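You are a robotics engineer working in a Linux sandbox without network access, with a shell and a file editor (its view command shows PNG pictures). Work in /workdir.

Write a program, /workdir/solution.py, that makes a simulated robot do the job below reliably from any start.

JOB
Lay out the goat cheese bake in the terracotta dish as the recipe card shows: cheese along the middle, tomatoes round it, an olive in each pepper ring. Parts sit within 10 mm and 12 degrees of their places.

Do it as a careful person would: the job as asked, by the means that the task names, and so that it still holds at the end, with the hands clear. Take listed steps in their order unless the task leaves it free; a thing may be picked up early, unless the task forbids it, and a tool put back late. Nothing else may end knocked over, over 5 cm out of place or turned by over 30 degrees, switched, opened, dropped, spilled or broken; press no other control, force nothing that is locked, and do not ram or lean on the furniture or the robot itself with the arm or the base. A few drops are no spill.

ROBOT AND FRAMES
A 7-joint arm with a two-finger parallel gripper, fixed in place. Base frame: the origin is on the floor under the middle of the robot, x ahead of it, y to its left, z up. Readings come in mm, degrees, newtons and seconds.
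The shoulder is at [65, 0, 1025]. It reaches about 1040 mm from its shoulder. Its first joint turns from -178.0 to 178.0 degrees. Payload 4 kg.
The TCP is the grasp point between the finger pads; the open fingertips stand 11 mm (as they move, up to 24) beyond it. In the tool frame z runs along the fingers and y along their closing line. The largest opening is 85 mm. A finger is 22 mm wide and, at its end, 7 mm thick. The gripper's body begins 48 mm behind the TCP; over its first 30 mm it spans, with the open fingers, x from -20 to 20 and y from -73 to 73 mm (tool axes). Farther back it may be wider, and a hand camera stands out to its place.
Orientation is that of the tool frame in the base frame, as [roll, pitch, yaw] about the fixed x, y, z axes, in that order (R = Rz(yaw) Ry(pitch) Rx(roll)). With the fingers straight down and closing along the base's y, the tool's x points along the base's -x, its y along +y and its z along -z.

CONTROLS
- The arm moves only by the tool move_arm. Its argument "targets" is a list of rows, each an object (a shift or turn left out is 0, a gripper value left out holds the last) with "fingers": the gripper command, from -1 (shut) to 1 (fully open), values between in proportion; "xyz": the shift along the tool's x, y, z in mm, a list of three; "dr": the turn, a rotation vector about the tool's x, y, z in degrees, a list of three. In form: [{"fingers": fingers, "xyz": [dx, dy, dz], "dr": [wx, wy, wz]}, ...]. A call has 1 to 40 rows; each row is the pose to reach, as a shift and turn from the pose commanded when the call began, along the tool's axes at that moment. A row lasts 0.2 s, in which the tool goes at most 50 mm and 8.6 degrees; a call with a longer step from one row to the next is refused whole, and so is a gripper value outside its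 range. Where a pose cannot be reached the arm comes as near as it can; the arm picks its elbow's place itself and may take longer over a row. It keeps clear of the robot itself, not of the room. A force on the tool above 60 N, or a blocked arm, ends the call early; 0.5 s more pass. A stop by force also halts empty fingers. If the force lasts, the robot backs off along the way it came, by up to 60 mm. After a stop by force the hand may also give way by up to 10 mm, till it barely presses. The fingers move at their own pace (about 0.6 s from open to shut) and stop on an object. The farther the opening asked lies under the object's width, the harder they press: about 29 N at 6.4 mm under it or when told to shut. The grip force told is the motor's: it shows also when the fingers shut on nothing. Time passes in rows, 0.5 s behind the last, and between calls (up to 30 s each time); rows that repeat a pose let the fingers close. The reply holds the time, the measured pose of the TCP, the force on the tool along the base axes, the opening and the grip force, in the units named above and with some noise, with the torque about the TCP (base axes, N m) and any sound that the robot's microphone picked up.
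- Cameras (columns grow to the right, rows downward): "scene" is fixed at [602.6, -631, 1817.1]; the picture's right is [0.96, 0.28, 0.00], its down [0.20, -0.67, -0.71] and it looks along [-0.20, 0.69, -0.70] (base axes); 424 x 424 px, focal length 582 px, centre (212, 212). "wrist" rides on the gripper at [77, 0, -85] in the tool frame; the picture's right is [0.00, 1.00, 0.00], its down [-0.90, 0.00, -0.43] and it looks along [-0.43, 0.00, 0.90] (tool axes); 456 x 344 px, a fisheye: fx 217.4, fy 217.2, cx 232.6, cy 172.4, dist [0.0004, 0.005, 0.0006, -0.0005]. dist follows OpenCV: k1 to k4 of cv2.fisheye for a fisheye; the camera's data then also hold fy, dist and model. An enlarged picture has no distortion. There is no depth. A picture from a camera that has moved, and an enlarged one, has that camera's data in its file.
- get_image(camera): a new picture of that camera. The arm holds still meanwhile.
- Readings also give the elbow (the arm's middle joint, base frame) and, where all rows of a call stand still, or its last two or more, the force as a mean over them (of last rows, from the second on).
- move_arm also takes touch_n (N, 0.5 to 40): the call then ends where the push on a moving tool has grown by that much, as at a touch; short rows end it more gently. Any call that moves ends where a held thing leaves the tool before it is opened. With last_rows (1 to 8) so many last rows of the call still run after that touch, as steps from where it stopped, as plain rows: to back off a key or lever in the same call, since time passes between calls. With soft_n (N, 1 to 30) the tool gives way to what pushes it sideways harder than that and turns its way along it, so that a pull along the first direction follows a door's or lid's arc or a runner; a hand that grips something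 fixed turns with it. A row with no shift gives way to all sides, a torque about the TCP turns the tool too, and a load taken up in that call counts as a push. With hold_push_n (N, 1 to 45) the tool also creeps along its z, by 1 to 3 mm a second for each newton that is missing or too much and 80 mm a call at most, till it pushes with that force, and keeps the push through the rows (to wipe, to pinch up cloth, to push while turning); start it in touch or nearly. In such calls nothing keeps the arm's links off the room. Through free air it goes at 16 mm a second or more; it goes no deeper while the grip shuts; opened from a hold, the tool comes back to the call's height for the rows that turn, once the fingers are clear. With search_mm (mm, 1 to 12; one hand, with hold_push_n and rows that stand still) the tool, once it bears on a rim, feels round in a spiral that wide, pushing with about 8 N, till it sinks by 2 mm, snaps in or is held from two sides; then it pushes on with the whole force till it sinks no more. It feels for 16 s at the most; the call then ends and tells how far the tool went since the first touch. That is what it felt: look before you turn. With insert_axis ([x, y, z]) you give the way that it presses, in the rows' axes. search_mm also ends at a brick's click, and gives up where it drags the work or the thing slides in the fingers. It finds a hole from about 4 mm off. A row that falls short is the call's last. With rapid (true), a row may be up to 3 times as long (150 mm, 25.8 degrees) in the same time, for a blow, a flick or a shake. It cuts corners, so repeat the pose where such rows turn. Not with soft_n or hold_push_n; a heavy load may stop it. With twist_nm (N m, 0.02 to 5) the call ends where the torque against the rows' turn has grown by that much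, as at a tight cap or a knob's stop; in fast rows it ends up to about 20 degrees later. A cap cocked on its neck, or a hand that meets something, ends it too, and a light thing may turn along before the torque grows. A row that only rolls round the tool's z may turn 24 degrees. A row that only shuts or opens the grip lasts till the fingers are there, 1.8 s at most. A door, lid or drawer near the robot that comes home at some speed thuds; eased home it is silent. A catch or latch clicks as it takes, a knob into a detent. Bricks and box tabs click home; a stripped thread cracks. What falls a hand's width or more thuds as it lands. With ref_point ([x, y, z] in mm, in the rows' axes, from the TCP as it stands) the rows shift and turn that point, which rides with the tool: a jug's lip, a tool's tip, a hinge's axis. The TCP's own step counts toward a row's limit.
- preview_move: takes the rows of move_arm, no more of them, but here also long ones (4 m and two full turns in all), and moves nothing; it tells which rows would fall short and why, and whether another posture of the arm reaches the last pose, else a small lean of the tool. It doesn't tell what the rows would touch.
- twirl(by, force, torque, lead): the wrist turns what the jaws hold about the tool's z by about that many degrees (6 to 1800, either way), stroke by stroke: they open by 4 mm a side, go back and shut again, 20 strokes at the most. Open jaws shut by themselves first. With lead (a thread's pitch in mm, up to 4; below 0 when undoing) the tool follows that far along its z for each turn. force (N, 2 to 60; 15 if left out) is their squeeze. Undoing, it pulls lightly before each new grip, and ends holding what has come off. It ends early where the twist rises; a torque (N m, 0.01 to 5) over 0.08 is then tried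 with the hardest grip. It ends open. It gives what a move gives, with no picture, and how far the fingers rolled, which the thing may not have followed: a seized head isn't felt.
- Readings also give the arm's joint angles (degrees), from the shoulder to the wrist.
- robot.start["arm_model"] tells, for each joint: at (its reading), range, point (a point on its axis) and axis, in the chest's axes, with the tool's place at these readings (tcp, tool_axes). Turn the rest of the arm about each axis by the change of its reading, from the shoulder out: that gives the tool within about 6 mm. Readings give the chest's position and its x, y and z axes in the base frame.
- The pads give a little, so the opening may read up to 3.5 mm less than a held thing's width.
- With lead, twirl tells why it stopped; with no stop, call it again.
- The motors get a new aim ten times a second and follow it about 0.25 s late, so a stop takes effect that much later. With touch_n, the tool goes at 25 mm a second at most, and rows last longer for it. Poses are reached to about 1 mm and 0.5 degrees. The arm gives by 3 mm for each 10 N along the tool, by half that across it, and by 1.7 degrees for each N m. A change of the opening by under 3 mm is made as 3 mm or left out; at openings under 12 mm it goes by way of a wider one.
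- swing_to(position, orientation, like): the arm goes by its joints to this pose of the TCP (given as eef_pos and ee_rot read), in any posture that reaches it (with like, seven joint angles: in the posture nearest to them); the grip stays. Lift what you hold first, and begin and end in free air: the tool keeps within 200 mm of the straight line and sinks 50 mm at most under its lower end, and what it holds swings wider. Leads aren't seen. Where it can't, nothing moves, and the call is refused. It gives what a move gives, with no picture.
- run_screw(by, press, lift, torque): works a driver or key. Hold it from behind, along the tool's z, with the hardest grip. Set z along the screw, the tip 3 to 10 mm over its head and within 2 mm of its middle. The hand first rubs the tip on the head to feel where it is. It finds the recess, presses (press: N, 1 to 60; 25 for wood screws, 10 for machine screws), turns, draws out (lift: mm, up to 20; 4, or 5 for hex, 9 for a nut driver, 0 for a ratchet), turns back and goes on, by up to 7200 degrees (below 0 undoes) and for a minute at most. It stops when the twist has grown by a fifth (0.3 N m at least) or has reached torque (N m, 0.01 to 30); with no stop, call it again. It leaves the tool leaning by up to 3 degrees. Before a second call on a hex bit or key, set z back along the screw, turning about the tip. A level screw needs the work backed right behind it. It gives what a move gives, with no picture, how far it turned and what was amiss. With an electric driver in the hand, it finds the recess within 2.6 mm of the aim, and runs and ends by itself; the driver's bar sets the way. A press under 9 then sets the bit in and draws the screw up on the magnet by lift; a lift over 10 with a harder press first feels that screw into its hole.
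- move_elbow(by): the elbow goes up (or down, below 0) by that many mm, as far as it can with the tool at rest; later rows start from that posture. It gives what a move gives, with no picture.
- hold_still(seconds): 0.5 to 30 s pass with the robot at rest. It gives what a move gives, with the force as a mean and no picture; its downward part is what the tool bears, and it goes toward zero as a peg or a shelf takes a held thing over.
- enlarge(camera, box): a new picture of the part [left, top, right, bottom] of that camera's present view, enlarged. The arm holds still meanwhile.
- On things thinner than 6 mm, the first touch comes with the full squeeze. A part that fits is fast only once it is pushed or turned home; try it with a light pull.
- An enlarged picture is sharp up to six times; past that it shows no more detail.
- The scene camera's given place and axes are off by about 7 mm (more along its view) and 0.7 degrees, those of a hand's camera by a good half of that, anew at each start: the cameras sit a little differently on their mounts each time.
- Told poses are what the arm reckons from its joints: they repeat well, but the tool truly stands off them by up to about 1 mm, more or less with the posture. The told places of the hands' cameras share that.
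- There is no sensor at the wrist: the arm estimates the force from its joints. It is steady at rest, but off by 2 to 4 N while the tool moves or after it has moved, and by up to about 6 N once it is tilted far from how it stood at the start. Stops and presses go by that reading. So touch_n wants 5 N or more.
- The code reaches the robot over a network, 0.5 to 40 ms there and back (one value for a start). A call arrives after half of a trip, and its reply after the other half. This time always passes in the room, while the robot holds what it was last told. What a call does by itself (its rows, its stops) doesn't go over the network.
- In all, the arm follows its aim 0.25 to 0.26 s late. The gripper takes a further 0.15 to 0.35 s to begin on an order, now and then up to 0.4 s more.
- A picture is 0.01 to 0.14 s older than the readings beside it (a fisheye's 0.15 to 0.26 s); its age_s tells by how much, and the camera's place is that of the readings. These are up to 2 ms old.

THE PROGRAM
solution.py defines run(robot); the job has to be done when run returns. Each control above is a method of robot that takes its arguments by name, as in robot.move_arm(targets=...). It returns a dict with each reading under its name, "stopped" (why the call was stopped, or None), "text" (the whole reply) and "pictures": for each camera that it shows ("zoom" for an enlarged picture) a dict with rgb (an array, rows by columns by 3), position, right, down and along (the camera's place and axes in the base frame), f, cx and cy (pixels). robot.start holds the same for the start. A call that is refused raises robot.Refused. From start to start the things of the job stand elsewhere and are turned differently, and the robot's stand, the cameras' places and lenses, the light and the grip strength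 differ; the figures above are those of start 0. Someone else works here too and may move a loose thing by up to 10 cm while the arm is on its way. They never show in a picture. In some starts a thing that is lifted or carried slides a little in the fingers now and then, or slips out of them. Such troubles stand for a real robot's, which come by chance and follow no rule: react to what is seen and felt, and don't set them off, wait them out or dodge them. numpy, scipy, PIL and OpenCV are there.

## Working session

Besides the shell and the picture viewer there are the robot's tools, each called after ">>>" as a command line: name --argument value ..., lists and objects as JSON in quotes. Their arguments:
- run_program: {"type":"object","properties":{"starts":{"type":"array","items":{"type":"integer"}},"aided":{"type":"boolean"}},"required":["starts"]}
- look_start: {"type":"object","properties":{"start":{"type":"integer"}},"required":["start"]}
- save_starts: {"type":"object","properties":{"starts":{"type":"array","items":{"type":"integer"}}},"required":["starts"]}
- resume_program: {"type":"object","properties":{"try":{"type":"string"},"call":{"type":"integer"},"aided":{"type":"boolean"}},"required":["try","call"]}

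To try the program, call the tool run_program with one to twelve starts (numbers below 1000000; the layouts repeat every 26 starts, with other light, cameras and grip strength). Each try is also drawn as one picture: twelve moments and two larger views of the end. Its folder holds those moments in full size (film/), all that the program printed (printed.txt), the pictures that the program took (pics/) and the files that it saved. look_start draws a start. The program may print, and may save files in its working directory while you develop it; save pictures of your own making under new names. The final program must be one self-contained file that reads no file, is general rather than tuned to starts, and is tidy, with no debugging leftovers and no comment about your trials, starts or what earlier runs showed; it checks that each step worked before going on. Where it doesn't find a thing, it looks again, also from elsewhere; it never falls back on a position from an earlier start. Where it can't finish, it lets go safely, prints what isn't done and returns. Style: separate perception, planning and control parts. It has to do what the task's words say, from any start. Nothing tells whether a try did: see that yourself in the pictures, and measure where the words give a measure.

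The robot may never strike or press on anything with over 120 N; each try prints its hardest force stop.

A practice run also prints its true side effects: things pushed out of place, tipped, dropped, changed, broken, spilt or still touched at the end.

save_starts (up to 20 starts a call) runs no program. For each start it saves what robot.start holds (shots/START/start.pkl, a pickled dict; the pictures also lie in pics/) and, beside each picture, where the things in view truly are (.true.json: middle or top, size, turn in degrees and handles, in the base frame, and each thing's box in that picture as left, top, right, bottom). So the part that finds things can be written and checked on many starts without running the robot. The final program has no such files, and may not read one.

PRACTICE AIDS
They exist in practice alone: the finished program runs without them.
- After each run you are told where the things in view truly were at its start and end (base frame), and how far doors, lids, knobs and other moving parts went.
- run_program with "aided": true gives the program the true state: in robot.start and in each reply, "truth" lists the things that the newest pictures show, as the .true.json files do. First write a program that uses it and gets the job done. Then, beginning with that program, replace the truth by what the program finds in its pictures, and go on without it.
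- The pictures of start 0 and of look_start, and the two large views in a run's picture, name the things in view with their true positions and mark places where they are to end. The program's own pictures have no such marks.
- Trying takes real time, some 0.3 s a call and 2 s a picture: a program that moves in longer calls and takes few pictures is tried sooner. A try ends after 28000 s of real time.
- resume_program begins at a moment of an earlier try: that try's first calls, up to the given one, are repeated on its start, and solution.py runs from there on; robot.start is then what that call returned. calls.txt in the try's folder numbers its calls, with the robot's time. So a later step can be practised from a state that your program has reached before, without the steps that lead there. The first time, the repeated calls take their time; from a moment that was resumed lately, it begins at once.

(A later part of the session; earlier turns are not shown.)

```bash
cd /workdir; cat src/d_planning.py src/e_control.py
```

```text
# ======================================================================================
# Planning
# ======================================================================================

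@dataclass(frozen=True)
class Place:
    """Where the recipe wants a part, in the dish's frame, and the place that it lies on."""
    kind: str
    x: float
    y: float
    yaw: float = 0.0
    on: "Place" = None

    @property
    def frame(self):
        floor = CHEESE_TOP_Z if self.on else SAUCE_Z
        return Frame.level(self.x, self.y, floor - TABLE_Z + SIZE[self.kind][2] / 2, self.yaw)

    @property
    def stack(self):
        """This place and those under it."""
        return [self] + (self.on.stack if self.on else [])

    def error(self, frame):
        """How far a part with this frame in the dish is off: in mm and in degrees."""
        twist = 0 if self.kind in ROUND else wrap(frame.yaw - self.yaw, 180)
        return np.linalg.norm(frame.origin - self.frame.origin), max(abs(twist), frame.tilt)

    def __str__(self):
        return f"{self.kind} at ({self.x:.0f}, {self.y:.0f}) in the dish"


def recipe():
    """The card's steps in their order: cheese, tomatoes on either side, rings, olives."""
    cheeses = [Place(CHEESE, x, 0) for x in (-60, 0, 60)]
    tomatoes = [Place(TOMATO, x, side * y, side * yaw) for side in (1, -1)
                for x, y, yaw in ((-74, 51, 16.5), (74, 51, -16.5), (0, 61, 0))]
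    rings = [Place(RING, cheese.x, 0, on=cheese) for cheese in cheeses]
    olives = [Place(OLIVE, ring.x, 0, on=ring) for ring in rings]
    return cheeses + tomatoes + rings + olives


class Trouble(Exception):
    """A step did not work out."""


WRIST_BACK = 309.5
LEAST_STRETCH, MOST_STRETCH, MOST_TWIST = 280.0, 722.0, 138.0
WIDE_OPEN = 85.0
APPROACH = 55.0
CARRY_Z = RIM_Z + 20
VIEW_DISTANCE = {CHEESE: 240.0, TOMATO: 240.0, RING: 240.0, OLIVE: 175.0}
BERTH = {CHEESE: 2.0, RING: 0.0}
FINGERS_DOWN = np.diag([1.0, -1.0, -1.0])


def pointing(yaw, lean):
    """Tool axes: fingers down at this yaw, then leaned by this rotation vector."""
    return turn(lean) @ turn(UP * yaw) @ FINGERS_DOWN


def yaw_and_lean(axes):
    lean = tilt_to(-axes[:, 2])
    return bearing(turn(-lean) @ axes[:, 0]), lean


def wrist(tool):
    """The wrist as seen from the shoulder."""
    return tool.outer([0, 0, -WRIST_BACK]) - SHOULDER


def twist(tool):
    """About how far the last joint is turned for this pose."""
    return wrap(yaw_and_lean(tool.axes)[0] - bearing(wrist(tool)))


def reach_margin(tool):
    stretch = np.linalg.norm(wrist(tool))
    return min(stretch - LEAST_STRETCH, MOST_STRETCH - stretch)


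def backed(tool, distance):
    return tool.shifted(-distance * tool.axes[:, 2])


@cache
def hand_points(opening):
    """Points on the fingers, the gripper's body and the camera, in the tool frame."""
    fingers = [(x, side * (opening / 2 + share * finger_thickness(behind)), fingertip(opening) - behind)
               for behind, x, side, share in grid([0, 2.5, 5, 7, 9, 14, 20, 27, 35, 50],
                                                  [-11, -5.5, 0, 5.5, 11], [-1, 1], [0, 1])]
    return np.r_[fingers, grid([-20, 20], np.linspace(-73, 73, 7), [-48, -78]),
                 grid([55, 110], [-30, 0, 30], [-65, -160]), 50 * SPOKES[::4] - 180 * UP]


@dataclass(frozen=True, eq=False)
class Surroundings:
    """What the hand has to keep clear of. `loose` parts are known only roughly; `shunned`
    are tool poses in which a grip has failed."""
    card: Frame
    dish: Frame = None
    board: Frame = None
    placed: tuple = ()
    loose: tuple = ()
    shunned: tuple = ()

    def card_room(self, tool):
        return card_distance(self.card, tool.outer(hand_points(WIDE_OPEN))).min()

    def room(self, points):
        """The least distance of these points from anything. Heights are known well, so
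        room above a flat top counts fourfold."""
        def above(level):
            return 4 * (points[:, 2] - level)

        rim = rim_distance(self.dish, points)
        wall = np.interp(points[:, 2], [SAUCE_Z, RIM_Z], [-10, -5]) - rim
        gaps = [above(TABLE_Z), card_distance(self.card, points) - 12,
                np.maximum.reduce([rim, points[:, 2] - RIM_Z, np.minimum(wall, above(SAUCE_Z))])]
        if self.board:
            gaps.append(np.maximum(board_distance(self.board, points) - 1, above(BOARD_Z)))
        for part in self.placed + self.loose:
            local, half = part.frame.inner(points), np.array(SIZE[part.kind]) / 2
            if part in self.loose:
                half = np.array([half[0], half[0], half[2] + 4])
            if part.kind in ROUND:
                gap = np.maximum(np.hypot(*local.T[:2]) - half[0] - BERTH[part.kind],
                                 4 * (local[:, 2] - half[2]))
            else:
                gap = np.linalg.norm(local, axis=1) * (1 - 1 / np.linalg.norm(local / half, 2.3, axis=1))
            gaps.append(np.maximum(gap, -2) if part in self.loose else gap)
        return np.min(gaps)

    def failures(self, tool):
        """How often a grip much like this one has failed."""
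        return sum(np.linalg.norm(tool.origin - other.origin) < 4
                   and abs(tool.axes[:, 1] @ other.axes[:, 1]) > 0.95 for other in self.shunned)


@dataclass(frozen=True, eq=False)
class Grip:
    """A way to hold a part: the tool's frame in the part's frame, and the width held."""
    tool: Frame
    width: float
    cost: float


@dataclass(frozen=True, eq=False)
class Transfer:
    """A plan for one part: where and how wide the hand takes it and where it lets go."""
    part: Part = None
    grip: Grip = None
    pick: Frame = None
    put: Frame = None
    opening: float = 0.0
    cost: float = np.inf

    @property
    def result(self):
        return Part(self.part.kind, self.put @ self.grip.tool.inverse())

    @property
    def is_nudge(self):
        move = self.pick.inverse() @ self.put
        return np.linalg.norm(move.origin) < 14 and np.linalg.norm(turn_vector(move.axes)) < 35


# The choices for a grip, each with its cost: the closing line's angle to the part's long
# axis, the fingertips' height above its underside, and its place across the pads.
HOLDS = {CHEESE: ({90: 0}, {5: 0, 9: 1, 13: 3}, {0: 0}),
         RING: ({90: 0}, {2: 0, 4: 1.5, 6: 4}, {0: 0}),
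         TOMATO: ({90: 0, 270: 0}, {7: 0.5, 9: 0, 11: 1.5}, {0: 0}),
         OLIVE: ({90: 0}, {5.5: 0}, {0: 0, -5: 1.5, 5: 1.5})}
# By how much the closing line may slope on an oblong part, each with its cost.
ROLLS = {TOMATO: {0: 0, -10: 1, 10: 1, -20: 8, 20: 8}, OLIVE: {0: 0, -10: 5, 10: 5, -20: 10, 20: 10}}
# Grips that free an olive from a tight spot, but may turn it.
SKEW_ANGLES = {angle: abs(angle - 90) / 15 for angle in range(0, 180, 15)}
# By how much the fingers may stand wider than a part as they come down, each with its cost.
GAPS = {kind: {16: 0, 8: 1.5} for kind in SIZE} | {TOMATO: {16: 0, 8: 1.5, 4: 6}}
RELEASE_GAP = 2.0
LEAST_ROOM = -4.0
DETOUR_COST = 6.0


@cache
def grips(kind, skew):
    """The ways to hold a part, the cheapest first."""
    length, breadth, height = SIZE[kind]
    angles, heights, sides = HOLDS[kind]
    angles = SKEW_ANGLES if skew and kind == OLIVE else angles
    rolls = ROLLS.get(kind, {0: 0})
    least_depth, firm_depth = (3.5, 7.5) if kind == TOMATO else (-2.5, 2.0)
    found = []
    for angle, tips, aside, roll, pitch in product(angles, heights, sides, rolls, range(-32, 33, 8)):
        axes = turn(UP * (angle + 90)) @ FINGERS_DOWN @ turn([roll, 0, 0]) @ turn([0, pitch, 0])
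        beyond_middle = (height / 2 - tips - 11 * abs(axes[2, 0])) / abs(axes[2, 2])
        if beyond_middle < least_depth:
            continue
        width = np.linalg.norm(heading(angle) * [length, breadth, 0])
        if kind not in ROUND:
            width *= np.sqrt(1 - (min(0, beyond_middle) / (height / 2)) ** 2)
        cost = angles[angle] + heights[tips] + sides[aside]
        cost += rolls[roll] + abs(pitch) / 8 + max(0, firm_depth - beyond_middle)
        found.append(Grip(Frame(axes @ [aside, 0, beyond_middle - fingertip(width)], axes), width, cost))
    return sorted(found, key=lambda grip: grip.cost)


def edge_grips(kind):
    """The ways to hold a round part that stands on its edge: across its whole width."""
    width = SIZE[kind][0]
    return [Grip(Frame(axes @ [0, 0, 10 - fingertip(width)], axes), width, 0)
            for axes in (FINGERS_DOWN @ turn([0, pitch, 0]) for pitch in (70, -70, 90, -90, 50, -50))]


def best_pose(kind, frame, grip, gap, around):
    """The cost and the best tool pose for this grip on a part in this frame, with the
    fingers opening by a gap."""
    hand = np.r_[hand_points(grip.width), hand_points(grip.width + gap)]
    best = np.inf, None
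    for yaw in range(0, 360, SYMMETRY[kind]):
        tool = frame @ Frame.level(0, 0, 0, yaw) @ grip.tool
        raised = tool.shifted(UP * (CARRY_Z - TABLE_Z))
        margin = min(reach_margin(pose) for pose in (tool, raised, backed(tool, APPROACH)))
        if margin < 0 or abs(twist(tool)) > MOST_TWIST:
            continue
        cost = (twist(tool) / 110) ** 2 + tool.tilt / 20 + max(0, 20 - margin) / 20
        cost += 8 * around.failures(tool)
        if cost < best[0]:
            room = around.room(tool.outer(hand))
            cost += max(0, 6 - room) ** 2 / 3 if room > LEAST_ROOM else np.inf
            best = min(best, (cost, tool), key=itemgetter(0))
    return best


def plan_transfer(part, goals, around, skew=False):
    """The best way to take a part to one of the goals: pairs of a frame and a cost.
    The plan's cost is infinite if there is no way."""
    plan = Transfer()
    for grip in edge_grips(part.kind) if part.on_edge else grips(part.kind, skew):
        for gap, extra in GAPS[part.kind].items():
            if grip.cost + extra >= plan.cost:
                break
            pick_cost, pick = best_pose(part.kind, part.frame, grip, gap, around)
            for goal, goal_cost in goals:
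                cost = grip.cost + extra + pick_cost + goal_cost
                if cost < plan.cost:
                    put_cost, put = best_pose(part.kind, goal, grip, RELEASE_GAP, around)
                    if cost + put_cost < plan.cost:
                        plan = Transfer(part, grip, pick, put, grip.width + gap, cost + put_cost)
    return plan


def resting_frames(part, spots):
    """The frames in which a part may be let go on these spots. One that stands on its edge
    is let go at a slant, from which it falls flat."""
    if part.on_edge:
        turns = [turn(45 * heading(side)) for side in range(0, 360, 45)]
    else:
        turns = [turn(UP * yaw) for yaw in range(0, SYMMETRY[part.kind], 45)]
    return [Frame(spot - UP * Part(part.kind, Frame(0 * UP, axes)).foot, axes)
            for spot in spots for axes in turns]


def plan_parking(part, spots, around):
    """The best way to lay a part on one of these free spots."""
    return plan_transfer(part, [(stop, 0) for stop in resting_frames(part, spots)], around, skew=True)


def plan_detour(part, spots, goals, around):
    """The best way to lay a part on one of these free spots, so turned that it can be
    taken anew from there to a goal. The plan's cost covers both legs."""
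    stops = [(stop, DETOUR_COST + plan_transfer(Part(part.kind, stop), goals, around).cost)
             for stop in resting_frames(part, spots)]
    return plan_transfer(part, sorted(stops, key=itemgetter(1)), around, skew=True)


def plan_view(seat, eye, target, around, turned=0, leaned=0, baseline=0):
    """Tool poses that put the camera, which sits at `seat` on the tool, at `eye` and a
    baseline to the side of it, with the target in view. The tool is twisted and leaned
    outward about as asked; a place out of reach is drawn in."""
    outward = heading(bearing(eye - SHOULDER))
    inward = outward * np.sign(450 - spacing(eye, SHOULDER))
    options = grid(np.arange(0, 400, 20), np.arange(-120, 121, 20), np.arange(-18, 25, 6), [1, -1])
    costs = np.abs(options[:, :3] - [0, turned, leaned]) @ [1 / 2, 1 / 15, 1 / 4]
    for pull, yaw, lean, side in options[np.argsort(costs, kind="stable")]:
        axes = pointing(bearing(outward) + yaw, np.cross(outward, UP) * lean)
        first = Frame(eye + pull * inward - axes @ seat.origin, axes)
        poses = first, first.shifted(side * baseline * axes[:, 1])
        sights = [unit((tool @ seat).inner(target)) for tool in poses]
        if (all(reach_margin(tool) > 0 and abs(twist(tool)) < MOST_TWIST for tool in poses)
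                and all(-0.5 < sight[1] < 0.1 and sight[2] > 0.8 for sight in sights)
                and all(tool.outer(hand_points(WIDE_OPEN))[:, 2].min() > CARRY_Z for tool in poses)
                and all(around.card_room(tool) > 30 for tool in poses)):
            return poses
    raise Trouble("no place to look from")


def straight_path(start, goal, step, turn_step=6.0):
    """Poses on the straight line from start to goal, a step apart at most."""
    move = start.inverse() @ goal
    rotation = turn_vector(move.axes)
    count = int(max(np.linalg.norm(move.origin) / step, np.linalg.norm(rotation) / turn_step)) + 1
    return [start @ Frame(share * move.origin, turn(share * rotation))
            for share in np.arange(1, count + 1) / count]


def plan_path(start, start_twist, goal, around, step):
    """Poses from start to goal, a step apart at most. The way bends where a straight one
    would leave the arm's reach or come near the card."""
    (yaw, lean), (goal_yaw, goal_lean) = yaw_and_lean(start.axes), yaw_and_lean(goal.axes)
    swing = (bearing(wrist(goal)) + twist(goal)) - (bearing(wrist(start)) + start_twist)
    swing += wrap(goal_yaw - yaw - swing)
    distance = np.linalg.norm(goal.origin - start.origin)
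    count = int(1.3 * max(distance / step, (abs(swing) + np.linalg.norm(goal_lean - lean)) / 7.5)) + 1
    shares = np.arange(1, count + 1) / count
    shares -= 0.2 * np.sin(2 * np.pi * shares) / (2 * np.pi)

    def path(bend):
        for share in shares:
            point = start.origin + share * (goal.origin - start.origin)
            pull = np.clip(450 - spacing(point, SHOULDER), -distance / 4, distance / 4)
            point = point + heading(bearing(point - SHOULDER)) * pull * bend * np.sin(np.pi * share)
            yield Frame(point, pointing(yaw + share * swing, lean + share * (goal_lean - lean)))

    def shortfall(poses):
        return max(max(0, -5 - reach_margin(pose), 25 - around.card_room(pose)) for pose in poses)

    poses = min((list(path(bend)) for bend in (0, 0.25, 0.5, 0.75, 1)), key=shortfall)
    return [pose for leg in pairwise([start, *poses]) for pose in straight_path(*leg, 1.15 * step, 8)]


# ======================================================================================
# Control
# ======================================================================================

class Arm:
    """Moves the arm and the fingers, and checks that they did as asked."""
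    HOLDING_FORCE = 1.0
    SQUEEZE = {CHEESE: 3.0, RING: 4.6, TOMATO: 6.6, OLIVE: 4.2}  # closing past the width, mm

    def __init__(self, robot):
        self.robot, self.reading = robot, robot.start
        self.aimed_opening = WIDE_OPEN

    @property
    def pose(self):
        return Frame(np.array(self.reading["eef_pos"], float),
                     Rotation.from_euler("xyz", self.reading["ee_rot"], degrees=True).as_matrix())

    @property
    def opening(self):
        return self.reading["opening"]

    @property
    def holding(self):
        return self.reading["gripper_force"] > self.HOLDING_FORCE

    @property
    def jolted(self):
        """Whether the last move ended early only because the held part gave a little."""
        return self.holding and "left the tool" in (self.reading["stopped"] or "")

    def command(self, control, **arguments):
        try:
            self.reading = control(**arguments)
        except self.robot.Refused as refusal:
            raise Trouble(f"the robot refused: {refusal}") from refusal

    def follow(self, poses, **guard):
        """Pass through the poses. Returns why the arm stopped early, or None."""
        aimed = self.pose
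        poses = list(poses)
        while poses:
            batch, poses = poses[:20], poses[20:]
            steps = [aimed.inverse() @ pose for pose in batch + batch[-1:] * (0 if poses else 2)]
            self.command(self.robot.move_arm, targets=[
                {"xyz": step.origin.tolist(), "dr": turn_vector(step.axes).tolist(),
                 "fingers": self.aimed_opening / 42.5 - 1} for step in steps], **guard)
            if self.reading["stopped"]:
                return self.reading["stopped"]
            aimed = batch[-1]
        return None

    def slide(self, goal, step=30.0, **guard):
        """Go straight to a pose near by. Returns why the arm stopped early, or None."""
        for _ in range(4):
            stop = self.follow(straight_path(self.pose, goal, step), **guard)
            if not self.jolted:
                break
        return stop

    def rise(self, height):
        if self.pose.origin[2] < height - 2:
            self.slide(self.pose.shifted(UP * (height - self.pose.origin[2])))

    def head_for(self, goal, around, step):
        last_joint = self.reading["joint angles"][6]
        now = last_joint + wrap(twist(self.pose) - last_joint)
        stop = self.follow(plan_path(self.pose, now, goal, around, step))
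        if stop and not self.jolted:
            raise Trouble(f"stopped on the way: {stop}")

    def travel(self, goal, around, step=40.0):
        """Go to a pose through free air, never lower than the lower end."""
        for _ in range(5):
            self.head_for(goal, around, step)
            self.turn_shoulder_back(around)
            self.raise_elbow()
            miss = self.pose.inverse() @ goal
            if np.linalg.norm(miss.origin) < 5 and np.linalg.norm(turn_vector(miss.axes)) < 2:
                return
        raise Trouble("the arm did not get there")

    def turn_shoulder_back(self, around):
        """When the elbow passes over the shoulder, the first joint may spin half round and
        would then soon meet its end. Swing it back, high above everything."""
        side = bearing(wrist(self.pose))
        elbow_ahead = (np.array(self.reading["elbow"]) - SHOULDER) @ heading(side)
        if elbow_ahead < 80 or self.reading["joint angles"][1] > 0:
            return
        self.rise(CARRY_Z + 100)
        self.head_for(Frame(SHOULDER + 430 * heading(side) + 75 * UP, pointing(side, 0 * UP)), around, 30)
        if self.pose.origin[2] > SHOULDER[2] + 50:
            with suppress(Trouble):
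                self.command(self.robot.swing_to, position=self.reading["eef_pos"],
                             orientation=self.reading["ee_rot"], like=[float(side), 20, 0, 90, 0, 75, 0])

    def raise_elbow(self):
        """Bring the elbow back up if it has swung aside, where the arm is less exact."""
        line = unit(wrist(self.pose))
        elbow = np.array(self.reading["elbow"]) - SHOULDER
        elbow -= line * (elbow @ line)
        highest = np.linalg.norm(elbow) * np.hypot(*line[:2])
        if elbow[2] < 0.94 * highest:
            self.command(self.robot.move_elbow, by=float(highest - elbow[2]))

    def feel_to(self, goal, step):
        """Go straight to a pose, stopping at a touch. Returns how far short it ended."""
        self.slide(goal, step, touch_n=7)
        return np.linalg.norm(goal.origin - self.pose.origin)

    def open_to(self, opening):
        """Set the fingers and wait till they have come to rest."""
        self.aimed_opening = float(np.clip(opening, 0, WIDE_OPEN))
        self.follow([self.pose])
        self.command(self.robot.hold_still, seconds=0.5)

    def grip(self, kind, width):
        """Close in one stroke on a part of about this width, firmly but not so as to bruise
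        it. Returns whether the fingers stopped on it."""
        self.open_to(width - self.SQUEEZE[kind])
        return self.holding and self.opening < width + 3

    def release(self):
        """Open just enough to free what is held, and draw the fingers back from it."""
        for _ in range(3):
            self.open_to(self.opening + RELEASE_GAP + 2.5)
            if not self.holding:
                break
        self.slide(backed(self.pose, 40), 15)


class Camera:
    """Takes pictures with the wrist camera."""

    def __init__(self, arm):
        self.arm = arm
        self.plain = View.of(arm.robot.start["pictures"]["wrist"])
        self.seat = arm.pose.inverse() @ self.plain.eye
        self.mount = Frame.level(0, 0, 0, 0)

    def view(self, reply, name):
        return View.of(reply["pictures"][name], self.arm.pose, self.arm.opening).remounted(self.mount)

    def look(self):
        return self.view(self.arm.robot.get_image(camera="wrist"), "wrist")

    def zoom(self, target, radius):
        """An enlarged picture of what lies within a radius of the target."""
        now = replace(self.plain, eye=self.arm.pose @ self.seat)
        size = np.array(now.tones.shape[1::-1])
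        angle = np.arctan(radius / np.linalg.norm(target - now.eye.origin))
        half = min(size.min() // 2 - 1, int(now.picture["f"] * angle))
        middle = np.clip(now.project(target), half, size - half).astype(int)
        box = np.r_[middle - half, middle + half].tolist()
        return self.view(self.arm.robot.enlarge(camera="wrist", box=box), "zoom")
```

```bash
cd /workdir; cat src/f_job.py
```

```text
# ======================================================================================
# The job
# ======================================================================================

class Cook:
    """Finds the things, then fills the recipe's places one by one, checking each."""
    FAINT_FIT, SURE_FIT = 0.35, 0.45
    GOOD, FAIR, TOLERABLE = (6.5, 7.5), (8.0, 9.0), (10.0, 12.0)  # mm and degrees off a place
    TRIES = 20
    AWKWARD = {CHEESE: 16, TOMATO: 28, RING: 16, OLIVE: 16}  # costs that call for a second grip
    OLIVE_TWIST = 3.0  # an olive is a little skew, and turns back by this as it is handled

    def __init__(self, robot):
        self.robot, self.arm = robot, Arm(robot)
        self.camera = Camera(self.arm)
        self.card = self.dish = self.board = self.wood = None
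        self.loose = {kind: [] for kind in SIZE}  # parts still to take, as roughly seen
        self.placed = {}  # for each filled place, its part in the dish's frame
        self.vacated = []  # parts as they lay flat before they were taken
        self.shunned = []  # tool poses in which a grip failed
        self.setbacks = []  # points where loose parts gave trouble
        self.surveys = 0
        self.places = recipe()
        self.tries = dict.fromkeys(self.places, 0)

    def lying_at(self, place):
        return replace(self.placed[place], frame=self.dish @ self.placed[place].frame)

    def note(self, place, part):
        self.placed[place] = replace(part, frame=self.dish.inverse() @ part.frame)

    def around(self, loose=(), without=()):
        """The surroundings, leaving out the parts at some places."""
        placed = tuple(self.lying_at(place) for place in self.placed if place not in without)
        return Surroundings(self.card, self.dish, self.board, placed, tuple(loose), tuple(self.shunned))

    def pile(self, place):
        """The filled ones of this place and those on it, in the order to empty them in."""
        pile = [other for other in self.places if other in self.placed and place in other.stack]
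        return sorted(pile, key=lambda other: other.kind == CHEESE)

    def in_dish(self, point):
        return rim_distance(self.dish, point) < 0

    def go(self, pose, opening=WIDE_OPEN):
        """Take the empty hand to a pose."""
        self.arm.rise(min(pose.origin[2], CARRY_Z + 50))
        self.arm.aimed_opening = opening
        self.arm.travel(pose, self.around())

    def go_to_view(self, eye, target, **how):
        """Take the camera to a viewpoint. Returns the pose for a second view beside it."""
        first, second = plan_view(self.camera.seat, eye, target, self.around(), **how)
        with suppress(Trouble):  # a view is of use even if the arm stops short
            self.go(first)
        return second

    def overview(self, spot):
        spot = spot * [1, 1, 0] + TABLE_Z * UP
        self.go_to_view(spot + 450 * UP, spot, leaned=20)
        return self.camera.look()

    def find(self, views, kind, centre, reach):
        """Parts of a kind that are not yet in their places."""
        taken = [part.centre for part in self.around().placed if part.kind == kind]
        found = find_parts(views, kind, centre, reach, self.card, self.wood, self.dish)
        return [part for part in found
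                if all(spacing(part.centre, other) > 0.6 * SIZE[kind][1] + 8 for other in taken)]

    def remember(self, part, score):
        """Put a part on the list of loose ones; the highest score is taken first."""
        self.forget(part)
        self.loose[part.kind].append(replace(part, score=score))

    def forget(self, part):
        self.loose[part.kind] = [other for other in self.loose[part.kind]
                                 if spacing(other.centre, part.centre) > SIZE[part.kind][1] * 0.8]

    # ---- getting the bearings ----

    def prepare(self):
        picture = self.robot.start["pictures"]["scene"]
        for _ in range(3):
            self.card = self.card or find_card(View.of(picture))
            picture = picture if self.card else self.robot.get_image(camera="scene")["pictures"]["scene"]
        if self.card is None:
            raise Trouble("the recipe card was not found")
        self.arm.rise(1075)
        self.search_dish()
        self.calibrate()
        self.survey()

    def search_dish(self):
        for back, across in ((-250, 0), (-280, 150), (-280, -150), (-380, 0), (-250, 350), (-250, -350)):
            spot = self.card.outer([back, across, 0])
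            view = self.overview(spot)
            self.wood = wood_tone(view, self.card) if self.wood is None else self.wood
            dish = find_dish(view, spot, self.card, self.wood)
            if dish:
                return self.set_dish(dish)
        raise Trouble("the dish was not found")

    def set_dish(self, dish):
        """Of the dish's two ends, +x stays the same one: at first the right or far one."""
        wanted = self.dish.yaw if self.dish else self.card.yaw - 55
        self.dish = Frame.level(*dish.origin, wanted + wrap(dish.yaw - wanted, 180))

    def calibrate(self):
        """Look at the dish's rim from all round, to learn how the camera truly sits."""
        for _ in range(3):
            middle, views = self.dish.origin + (RIM_Z - TABLE_Z) * UP, []
            for turned, height, ahead, aside in ((-100, 300, 40, 70), (-40, 380, 60, -80), (0, 240, 10, 0),
                                                 (40, 380, 60, 80), (100, 300, 40, -70)):
                offset = turn(UP * (bearing(middle - SHOULDER) + turned)) @ [ahead, aside, height]
                self.go_to_view(middle + offset, middle, turned=turned)
                views.append(self.camera.zoom(middle, 200))
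            mount, dish, support = measure_mount(views, self.dish)
            if support > self.SURE_FIT:
                self.camera.mount = self.camera.mount @ mount
                return self.set_dish(dish)
            self.search_dish()
        raise Trouble("the dish's rim could not be measured")

    def survey(self):
        """Look over the table for the board and the parts, each time from other places."""
        middle = self.card.inner(self.dish.origin)[1]
        back, shift = ((-250, 0), (-380, -100), (-130, 100))[self.surveys % 3]
        self.surveys += 1
        views = [self.overview(self.card.outer([back, middle + across + shift, 0]))
                 for across in (330, 0, -220, -440)]
        board = find_board(views, self.dish.origin, self.card, self.wood)
        self.board = measure_board(views, board) if board else self.board
        self.loose = {kind: self.find(views, kind, self.dish.origin, 760) for kind in SIZE}

    # ---- looking closely ----

    def levels(self, part):
        """The heights of the surfaces that a part may rest on where it is."""
        if self.in_dish(part.centre):
            return [SAUCE_Z, CHEESE_TOP_Z]
        floor = TRAY_Z if part.kind == TOMATO else TABLE_Z
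        if self.board is None:
            return [floor, BOARD_Z]
        edge = board_distance(self.board, part.centre)
        if edge < -6:
            return [BOARD_Z]
        return [floor, BOARD_Z] if edge < SIZE[part.kind][0] / 2 + 8 else [floor]

    def measure(self, views, guess, place=None):
        """Fit a part. One that is near its place lies level there."""
        if place:
            home = Part(place.kind, self.dish @ place.frame)
            level = replace(guess, frame=Frame.level(*guess.centre[:2], home.centre[2], 0))
            part = measure_part(views, level, [home.foot], [0])
            if part.score > self.SURE_FIT and spacing(part.centre, home.centre) < 10:
                return part
        low, high = (SAUCE_Z, RIM_Z) if self.in_dish(guess.centre) else (TABLE_Z, BOARD_Z + 6)
        rises = np.arange(low - 3, high + 4, 3) + SIZE[guess.kind][2] / 2 - guess.centre[2]
        return measure_part(views, guess, self.levels(guess), rises)

    def spot(self, view, guess):
        """Find a loose part again in a new view; it may have been moved."""
        near = self.find([view], guess.kind, guess.centre, 150)
        if not near:
            raise Trouble(f"no {guess.kind} lies where one was seen")
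        return likeliest(near, guess.centre)

    def inspect(self, guess, attempt, place=None):
        """Measure the part at a place or the loose one near a guess, at each attempt from
        other sides. Returns it and its loose neighbours."""
        distance, radius = VIEW_DISTANCE[guess.kind], SIZE[guess.kind][0] / 2 + 25
        for _ in range(3):
            aside = self.go_to_view(guess.centre + distance * UP, guess.centre,
                                    turned=(0, 70, -70)[attempt % 3], baseline=0.42 * distance)
            wide = self.camera.look()
            before, guess = guess, guess if place else self.spot(wide, guess)
            if spacing(guess.centre, before.centre) < 15:
                break
        views = [self.camera.zoom(guess.centre, radius)]
        self.go(aside)
        views.append(self.camera.zoom(guess.centre, radius))
        part = self.measure(views, guess, place)
        if part.score < (self.SURE_FIT if attempt < 3 else self.FAINT_FIT):
            raise Trouble(f"the {guess.kind} could not be made out")
        neighbours = [other for kind in SIZE for other in self.find([wide], kind, part.centre, 130)
                      if other.score > SURE_LIKENESS[kind] and apart(part, other)]
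        return part, neighbours

    def setbacks_with(self, part):
        return sum(spacing(point, part.centre) < 25 for point in self.setbacks)

    def credible(self, part):
        return part.score > SURE_LIKENESS[part.kind] and self.setbacks_with(part) < 4

    def is_stray(self, part):
        return self.credible(part) and self.in_dish(part.centre)

    def locate(self, kind):
        """Measure a loose part of this kind: a stray in the dish if there is one, else the
        likeliest, sparing those that gave trouble."""
        if not any(map(self.credible, self.loose[kind])):
            self.survey()
            self.check_dish()
        if not self.loose[kind]:
            raise Trouble(f"no {kind} was found")
        guess = max(self.loose[kind], key=lambda part: (
            self.is_stray(part), self.credible(part), part.score - self.setbacks_with(part) / 2))
        self.forget(guess)
        try:
            # From the side, something tall may look like a part: see it from high above first.
            doubtful = guess.score < SURE_LIKENESS[kind] + 0.08 and not self.in_dish(guess.centre)
            seen = self.spot(self.overview(guess.centre), guess) if doubtful else guess
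            part, neighbours = self.inspect(seen, self.setbacks_with(guess))
        except Trouble:
            self.setbacks.append(guess.centre)
            raise
        self.forget(part)
        return part, neighbours

    def verify(self, place):
        """Measure the part at a place from near by. If it is not there, it counts as loose."""
        known = self.lying_at(place)
        for attempt in range(2):
            with suppress(Trouble):
                part, neighbours = self.inspect(known, attempt, place)
                self.note(place, part)
                return part, neighbours
        del self.placed[place]
        self.remember(known, 2)
        raise Trouble(f"the {place} is not there")

    def view_dish(self):
        """Measure the dish again, wherever it now stands. Returns a view of all of it and
        two closer ones of its inside."""
        for _ in range(3):
            middle = self.dish.origin + 30 * UP
            aside = self.go_to_view(middle + 270 * UP, middle, leaned=6, baseline=100)
            whole = self.camera.zoom(middle, 200)
            dish, support = measure_dish([whole], self.dish)
            shift = spacing(dish.origin, self.dish.origin)
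            if support > self.SURE_FIT and shift < 10:
                if shift > 1.5 or abs(wrap(dish.yaw - self.dish.yaw)) > 1:
                    self.set_dish(dish)
                first = self.camera.zoom(middle, 120)
                self.go(aside)
                return [whole, first, self.camera.zoom(middle, 120)]
            self.search_dish()
        raise Trouble("the dish could not be made out")

    def follow_up(self, views, place):
        """The part at a place as these views of the whole dish show it. The score 0 means
        that they do not show it well, which calls for a closer look."""
        known = self.lying_at(place)
        part = recheck_part(views, known)
        seen = part.score > self.FAINT_FIT
        unmoved = seen and spacing(part.centre, known.centre) < 2.5
        if place.kind == OLIVE:  # too small to be measured from here
            return known if unmoved else replace(known, score=0)
        if place.kind == CHEESE and len(self.pile(place)) > 1:
            return rested(part, [SAUCE_Z]) if seen else known  # its ring hides most of it
        if unmoved and 0 < 0.8 * known.score < part.score:
            return rested(part, self.levels(part))
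        part = self.measure(views, known, place)
        return part if part.score > self.FAINT_FIT else replace(known, score=0)

    def check_dish(self):
        """Check every part that was put in the dish, and look for strays."""
        views = self.view_dish()
        for place in self.placed:
            self.note(place, self.follow_up(views[1:], place))
        for kind in SIZE:
            for part in self.find(views, kind, self.dish.origin, 180):
                if self.in_dish(part.centre):
                    self.remember(part, 1.5 if part.score > SURE_LIKENESS[kind] else part.score)

    # ---- moving a part ----

    def goals(self, place):
        """The frames in which a part fills this place, each with a cost."""
        frame = self.dish @ place.frame
        if place.kind == OLIVE:  # the fingers do not fit into the ring, so it is let go just above
            over_ring = (self.lying_at(place.on).centre - frame.origin) * [1, 1, 0]
            frame = frame.shifted(over_ring) @ Frame.level(0, 0, 0, self.OLIVE_TWIST)
            return [(frame.shifted(UP * drop), drop / 2) for drop in (0, 3, 5.7, 8, 11)]
        if place.kind == TOMATO:  # a little farther out, a finger has room beside the cheese
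            outward = frame.axes[:, 1] * np.sign(place.y)
            return [(frame.shifted(outward * shift) @ Frame.level(0, 0, 0, yaw), shift / 3 + yaw / 6)
                    for yaw in (0, 180) for shift in (0, 1.5, 3)]
        return [(frame, 0)]

    def free_spots(self, part):
        """A few points near a part where another of its sort lay flat before."""
        loose = [other for parts in self.loose.values() for other in parts]
        spots = [other.underside for other in self.vacated if (other.kind == TOMATO) == (part.kind == TOMATO)]
        spots = [spot for spot in spots if rim_distance(self.dish, spot) > 40
                 and all(spacing(spot, other.centre) > 60 for other in loose)
                 and (self.board is None or abs(board_distance(self.board, spot)) > 25)]
        if (part.kind == TOMATO or part.on_edge) and not self.in_dish(part.centre):
            spots.append(part.underside)
        return sorted(spots, key=lambda spot: spacing(spot, part.centre))[:4]

    def pick(self, plan):
        arm, part = self.arm, plan.part
        hover = backed(plan.pick, APPROACH)
        self.go(hover.shifted(UP * max(0, CARRY_Z + 25 - hover.origin[2])), plan.opening)
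        arm.slide(hover)
        again = recheck_part([self.camera.zoom(part.centre, SIZE[part.kind][0] / 2 + 22)], part)
        if again.score < 0.3 or spacing(again.centre, part.centre) > 3.5:
            raise Trouble(f"the {part.kind} has moved")
        if arm.feel_to(plan.pick, 5) > 2.5 or not arm.grip(part.kind, plan.grip.width):
            self.shunned.append(plan.pick)
            raise Trouble(f"the fingers did not get hold of the {part.kind}")

    def carry(self, plan, goal):
        """Lift the held part and bring it above a pose."""
        arm = self.arm

        def above(pose):
            foot = Part(plan.part.kind, pose @ plan.grip.tool.inverse()).foot
            return pose.shifted(UP * max(8, CARRY_Z - foot))

        start = arm.pose
        if arm.slide(start.shifted(UP * 8), 4) or arm.slide(above(start), 20) or not arm.holding:
            raise Trouble(f"the {plan.part.kind} slipped out")
        arm.travel(above(goal), self.around(), step=30)
        if not arm.holding:
            raise Trouble(f"the {plan.part.kind} slipped out")

    def set_down(self, plan, goal):
        if self.arm.feel_to(goal.shifted(UP * 0.3), 4) > 14 and self.arm.holding:
            raise Trouble(f"something is in the way of the {plan.part.kind}")
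        self.arm.release()

    def transfer(self, plan):
        self.pick(plan)
        if plan.is_nudge:
            self.arm.slide(self.arm.pose.shifted(UP * 1.5))
            self.arm.feel_to(plan.put.shifted(UP * 1.5), 2)
        else:
            self.carry(plan, plan.put)
            if self.in_dish(plan.put.origin) and not dish_stands(self.camera.look(), self.dish):
                raise Trouble("the dish has moved")
        self.set_down(plan, plan.put)

    def recover(self, plan):
        """After a setback: lay a part that is still held back where it was and free the
        hand. Returns the part as it should now lie, roughly."""
        arm, part = self.arm, plan.part
        if arm.holding and spacing(arm.pose.origin, plan.pick.origin) > 5:
            with suppress(Trouble):
                self.carry(plan, plan.pick)
        if arm.holding:
            arm.feel_to(arm.pose.shifted(UP * (plan.pick.origin[2] - arm.pose.origin[2])), 4)
        under_hand = arm.pose.outer(plan.grip.tool.inverse().origin)
        arm.release()
        if spacing(under_hand, part.centre) < 40:
            return part
        return replace(part, frame=Frame.level(*under_hand[:2], part.centre[2], 0))

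    def lose(self, part, place):
        """Note where a part was left that did not get where it should."""
        home = place and (self.dish @ place.frame).origin
        if place and spacing(part.centre, home) < 22:
            self.note(place, Part(part.kind, Frame.level(*part.centre[:2], home[2], part.frame.yaw)))
        else:
            self.remember(part, 1.5)
            self.setbacks.append(part.centre)

    def carry_out(self, plan, place):
        """Move a part to or from a place, or a stray out of the dish if the place is None."""
        self.placed.pop(place, None)
        try:
            self.transfer(plan)
        except Trouble:
            self.lose(self.recover(plan), place)
            raise
        if not self.in_dish(plan.result.centre):
            return self.remember(plan.result, 2)
        self.note(place, plan.result)
        if plan.part.frame.tilt < LEVEL and not self.in_dish(plan.part.centre):
            self.vacated.append(plan.part)

    def park(self, part, neighbours, place=None):
        """Lay a part from the dish, or one that stands on its edge, flat on the table."""
        plan = plan_parking(part, self.free_spots(part), self.around(neighbours, [place]))
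        if plan.cost == np.inf:
            self.lose(part, place)
            raise Trouble(f"no room to lay the {part.kind} aside")
        self.carry_out(plan, place)

    def clear(self, place):
        """Empty a place and those on it, to be filled again in their order."""
        for other in self.pile(place):
            self.park(*self.verify(other), other)

    def obstacle(self, part, neighbours, own):
        """The place that is easiest to clear so that the fingers can get at a part, or None."""
        def parking_cost(thing, loose, without):
            around = self.around(loose, [own, *without])
            return plan_parking(thing, self.free_spots(thing), around).cost

        easiest, least = None, np.inf
        for place in self.placed:
            pile = self.pile(place)
            if place == own or np.linalg.norm(self.lying_at(place).centre - part.centre) > 70:
                continue
            effort = 8 * len(pile) + parking_cost(part, neighbours, pile)
            if effort < least:
                effort += parking_cost(self.lying_at(pile[0]), [part, *neighbours], pile[:1])
            if effort < least:
                easiest, least = place, effort
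        return easiest

    def bring(self, part, neighbours, place):
        """Take a part to its place; where that is awkward, to a better spot for a new grip."""
        if part.on_edge:
            return self.park(part, neighbours, place)
        goals, around = self.goals(place), self.around(neighbours, [place])
        plan = plan_transfer(part, goals, around)
        if plan.cost > self.AWKWARD[part.kind]:
            detour = plan_detour(part, self.free_spots(part), goals, around)
            plan = detour if detour.cost < plan.cost else plan
        if plan.cost < np.inf:
            return self.carry_out(plan, place)
        if place not in self.placed:
            self.lose(part, place)
        obstacle = self.obstacle(part, neighbours, place)
        if obstacle is None:
            raise Trouble(f"no room or reach to move the {part.kind}")
        self.clear(obstacle)

    def fill(self, place):
        """Take the next step towards having a part lie well in this place."""
        if place in self.placed:
            part, neighbours = self.verify(place)
            if self.settled(place):
                return
        strays = [kind for kind in SIZE if kind != place.kind and any(map(self.is_stray, self.loose[kind]))]
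        if any(other != place for other in self.pile(place)):
            self.clear(place)
        elif place in self.placed:
            self.bring(part, neighbours, place)
        elif strays:
            self.park(*self.locate(strays[0]))
        else:
            self.bring(*self.locate(place.kind), place)
        self.check_dish()

    # ---- the whole job ----

    def within(self, place, limits):
        part = self.placed.get(place)
        return bool(part and part.score > 0 and np.all(np.less(place.error(part.frame), limits)))

    def settled(self, place):
        """A part is set right readily while nothing is in the way, else only if need be."""
        later = self.places[self.places.index(place) + 1:]
        free = place.kind != OLIVE and not any(other in self.placed for other in later)
        return self.within(place, self.GOOD if free and self.tries[place] < 4 else self.FAIR)

    def next_place(self):
        for place in self.places:
            ready = place.on is None or place.on in self.placed
            if ready and not self.settled(place) and self.tries[place] < self.TRIES:
                return place
        return None

    def look_again(self, place):
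        """After a setback: look for the missing part on the table, now and then in its very
        place, where it may have fallen, and see what has become of the dish."""
        if place not in self.placed and self.tries[place] % 2 == 0:
            self.survey()
        if place not in self.placed and self.tries[place] % 5 == 0:
            self.note(place, Part(place.kind, self.dish @ place.frame))
        self.check_dish()

    def work(self):
        self.prepare()
        while place := self.next_place():
            self.tries[place] += 1
            try:
                self.fill(place)
            except Trouble as trouble:
                print(f"Trying again: {trouble}.")
                with suppress(Trouble):
                    self.look_again(place)

    def withdraw(self):
        """Leave the hand empty and well above the table."""
        if self.arm.holding:
            self.arm.feel_to(self.arm.pose.shifted(UP * (BOARD_Z - self.arm.pose.origin[2])), 4)
            self.arm.release()
        self.arm.rise(CARRY_Z + 100)

    def undone(self):
        return [place for place in self.places if not self.within(place, self.TOLERABLE)]


def run(robot):
    cook = Cook(robot)
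    try:
        cook.work()
    except (Trouble, robot.Refused) as trouble:
        print(f"Stopped: {trouble}.")
    cook.withdraw()
    undone = cook.undone()
    print("Not done: " + "; ".join(map(str, undone)) if undone else "The bake is laid out.")
```

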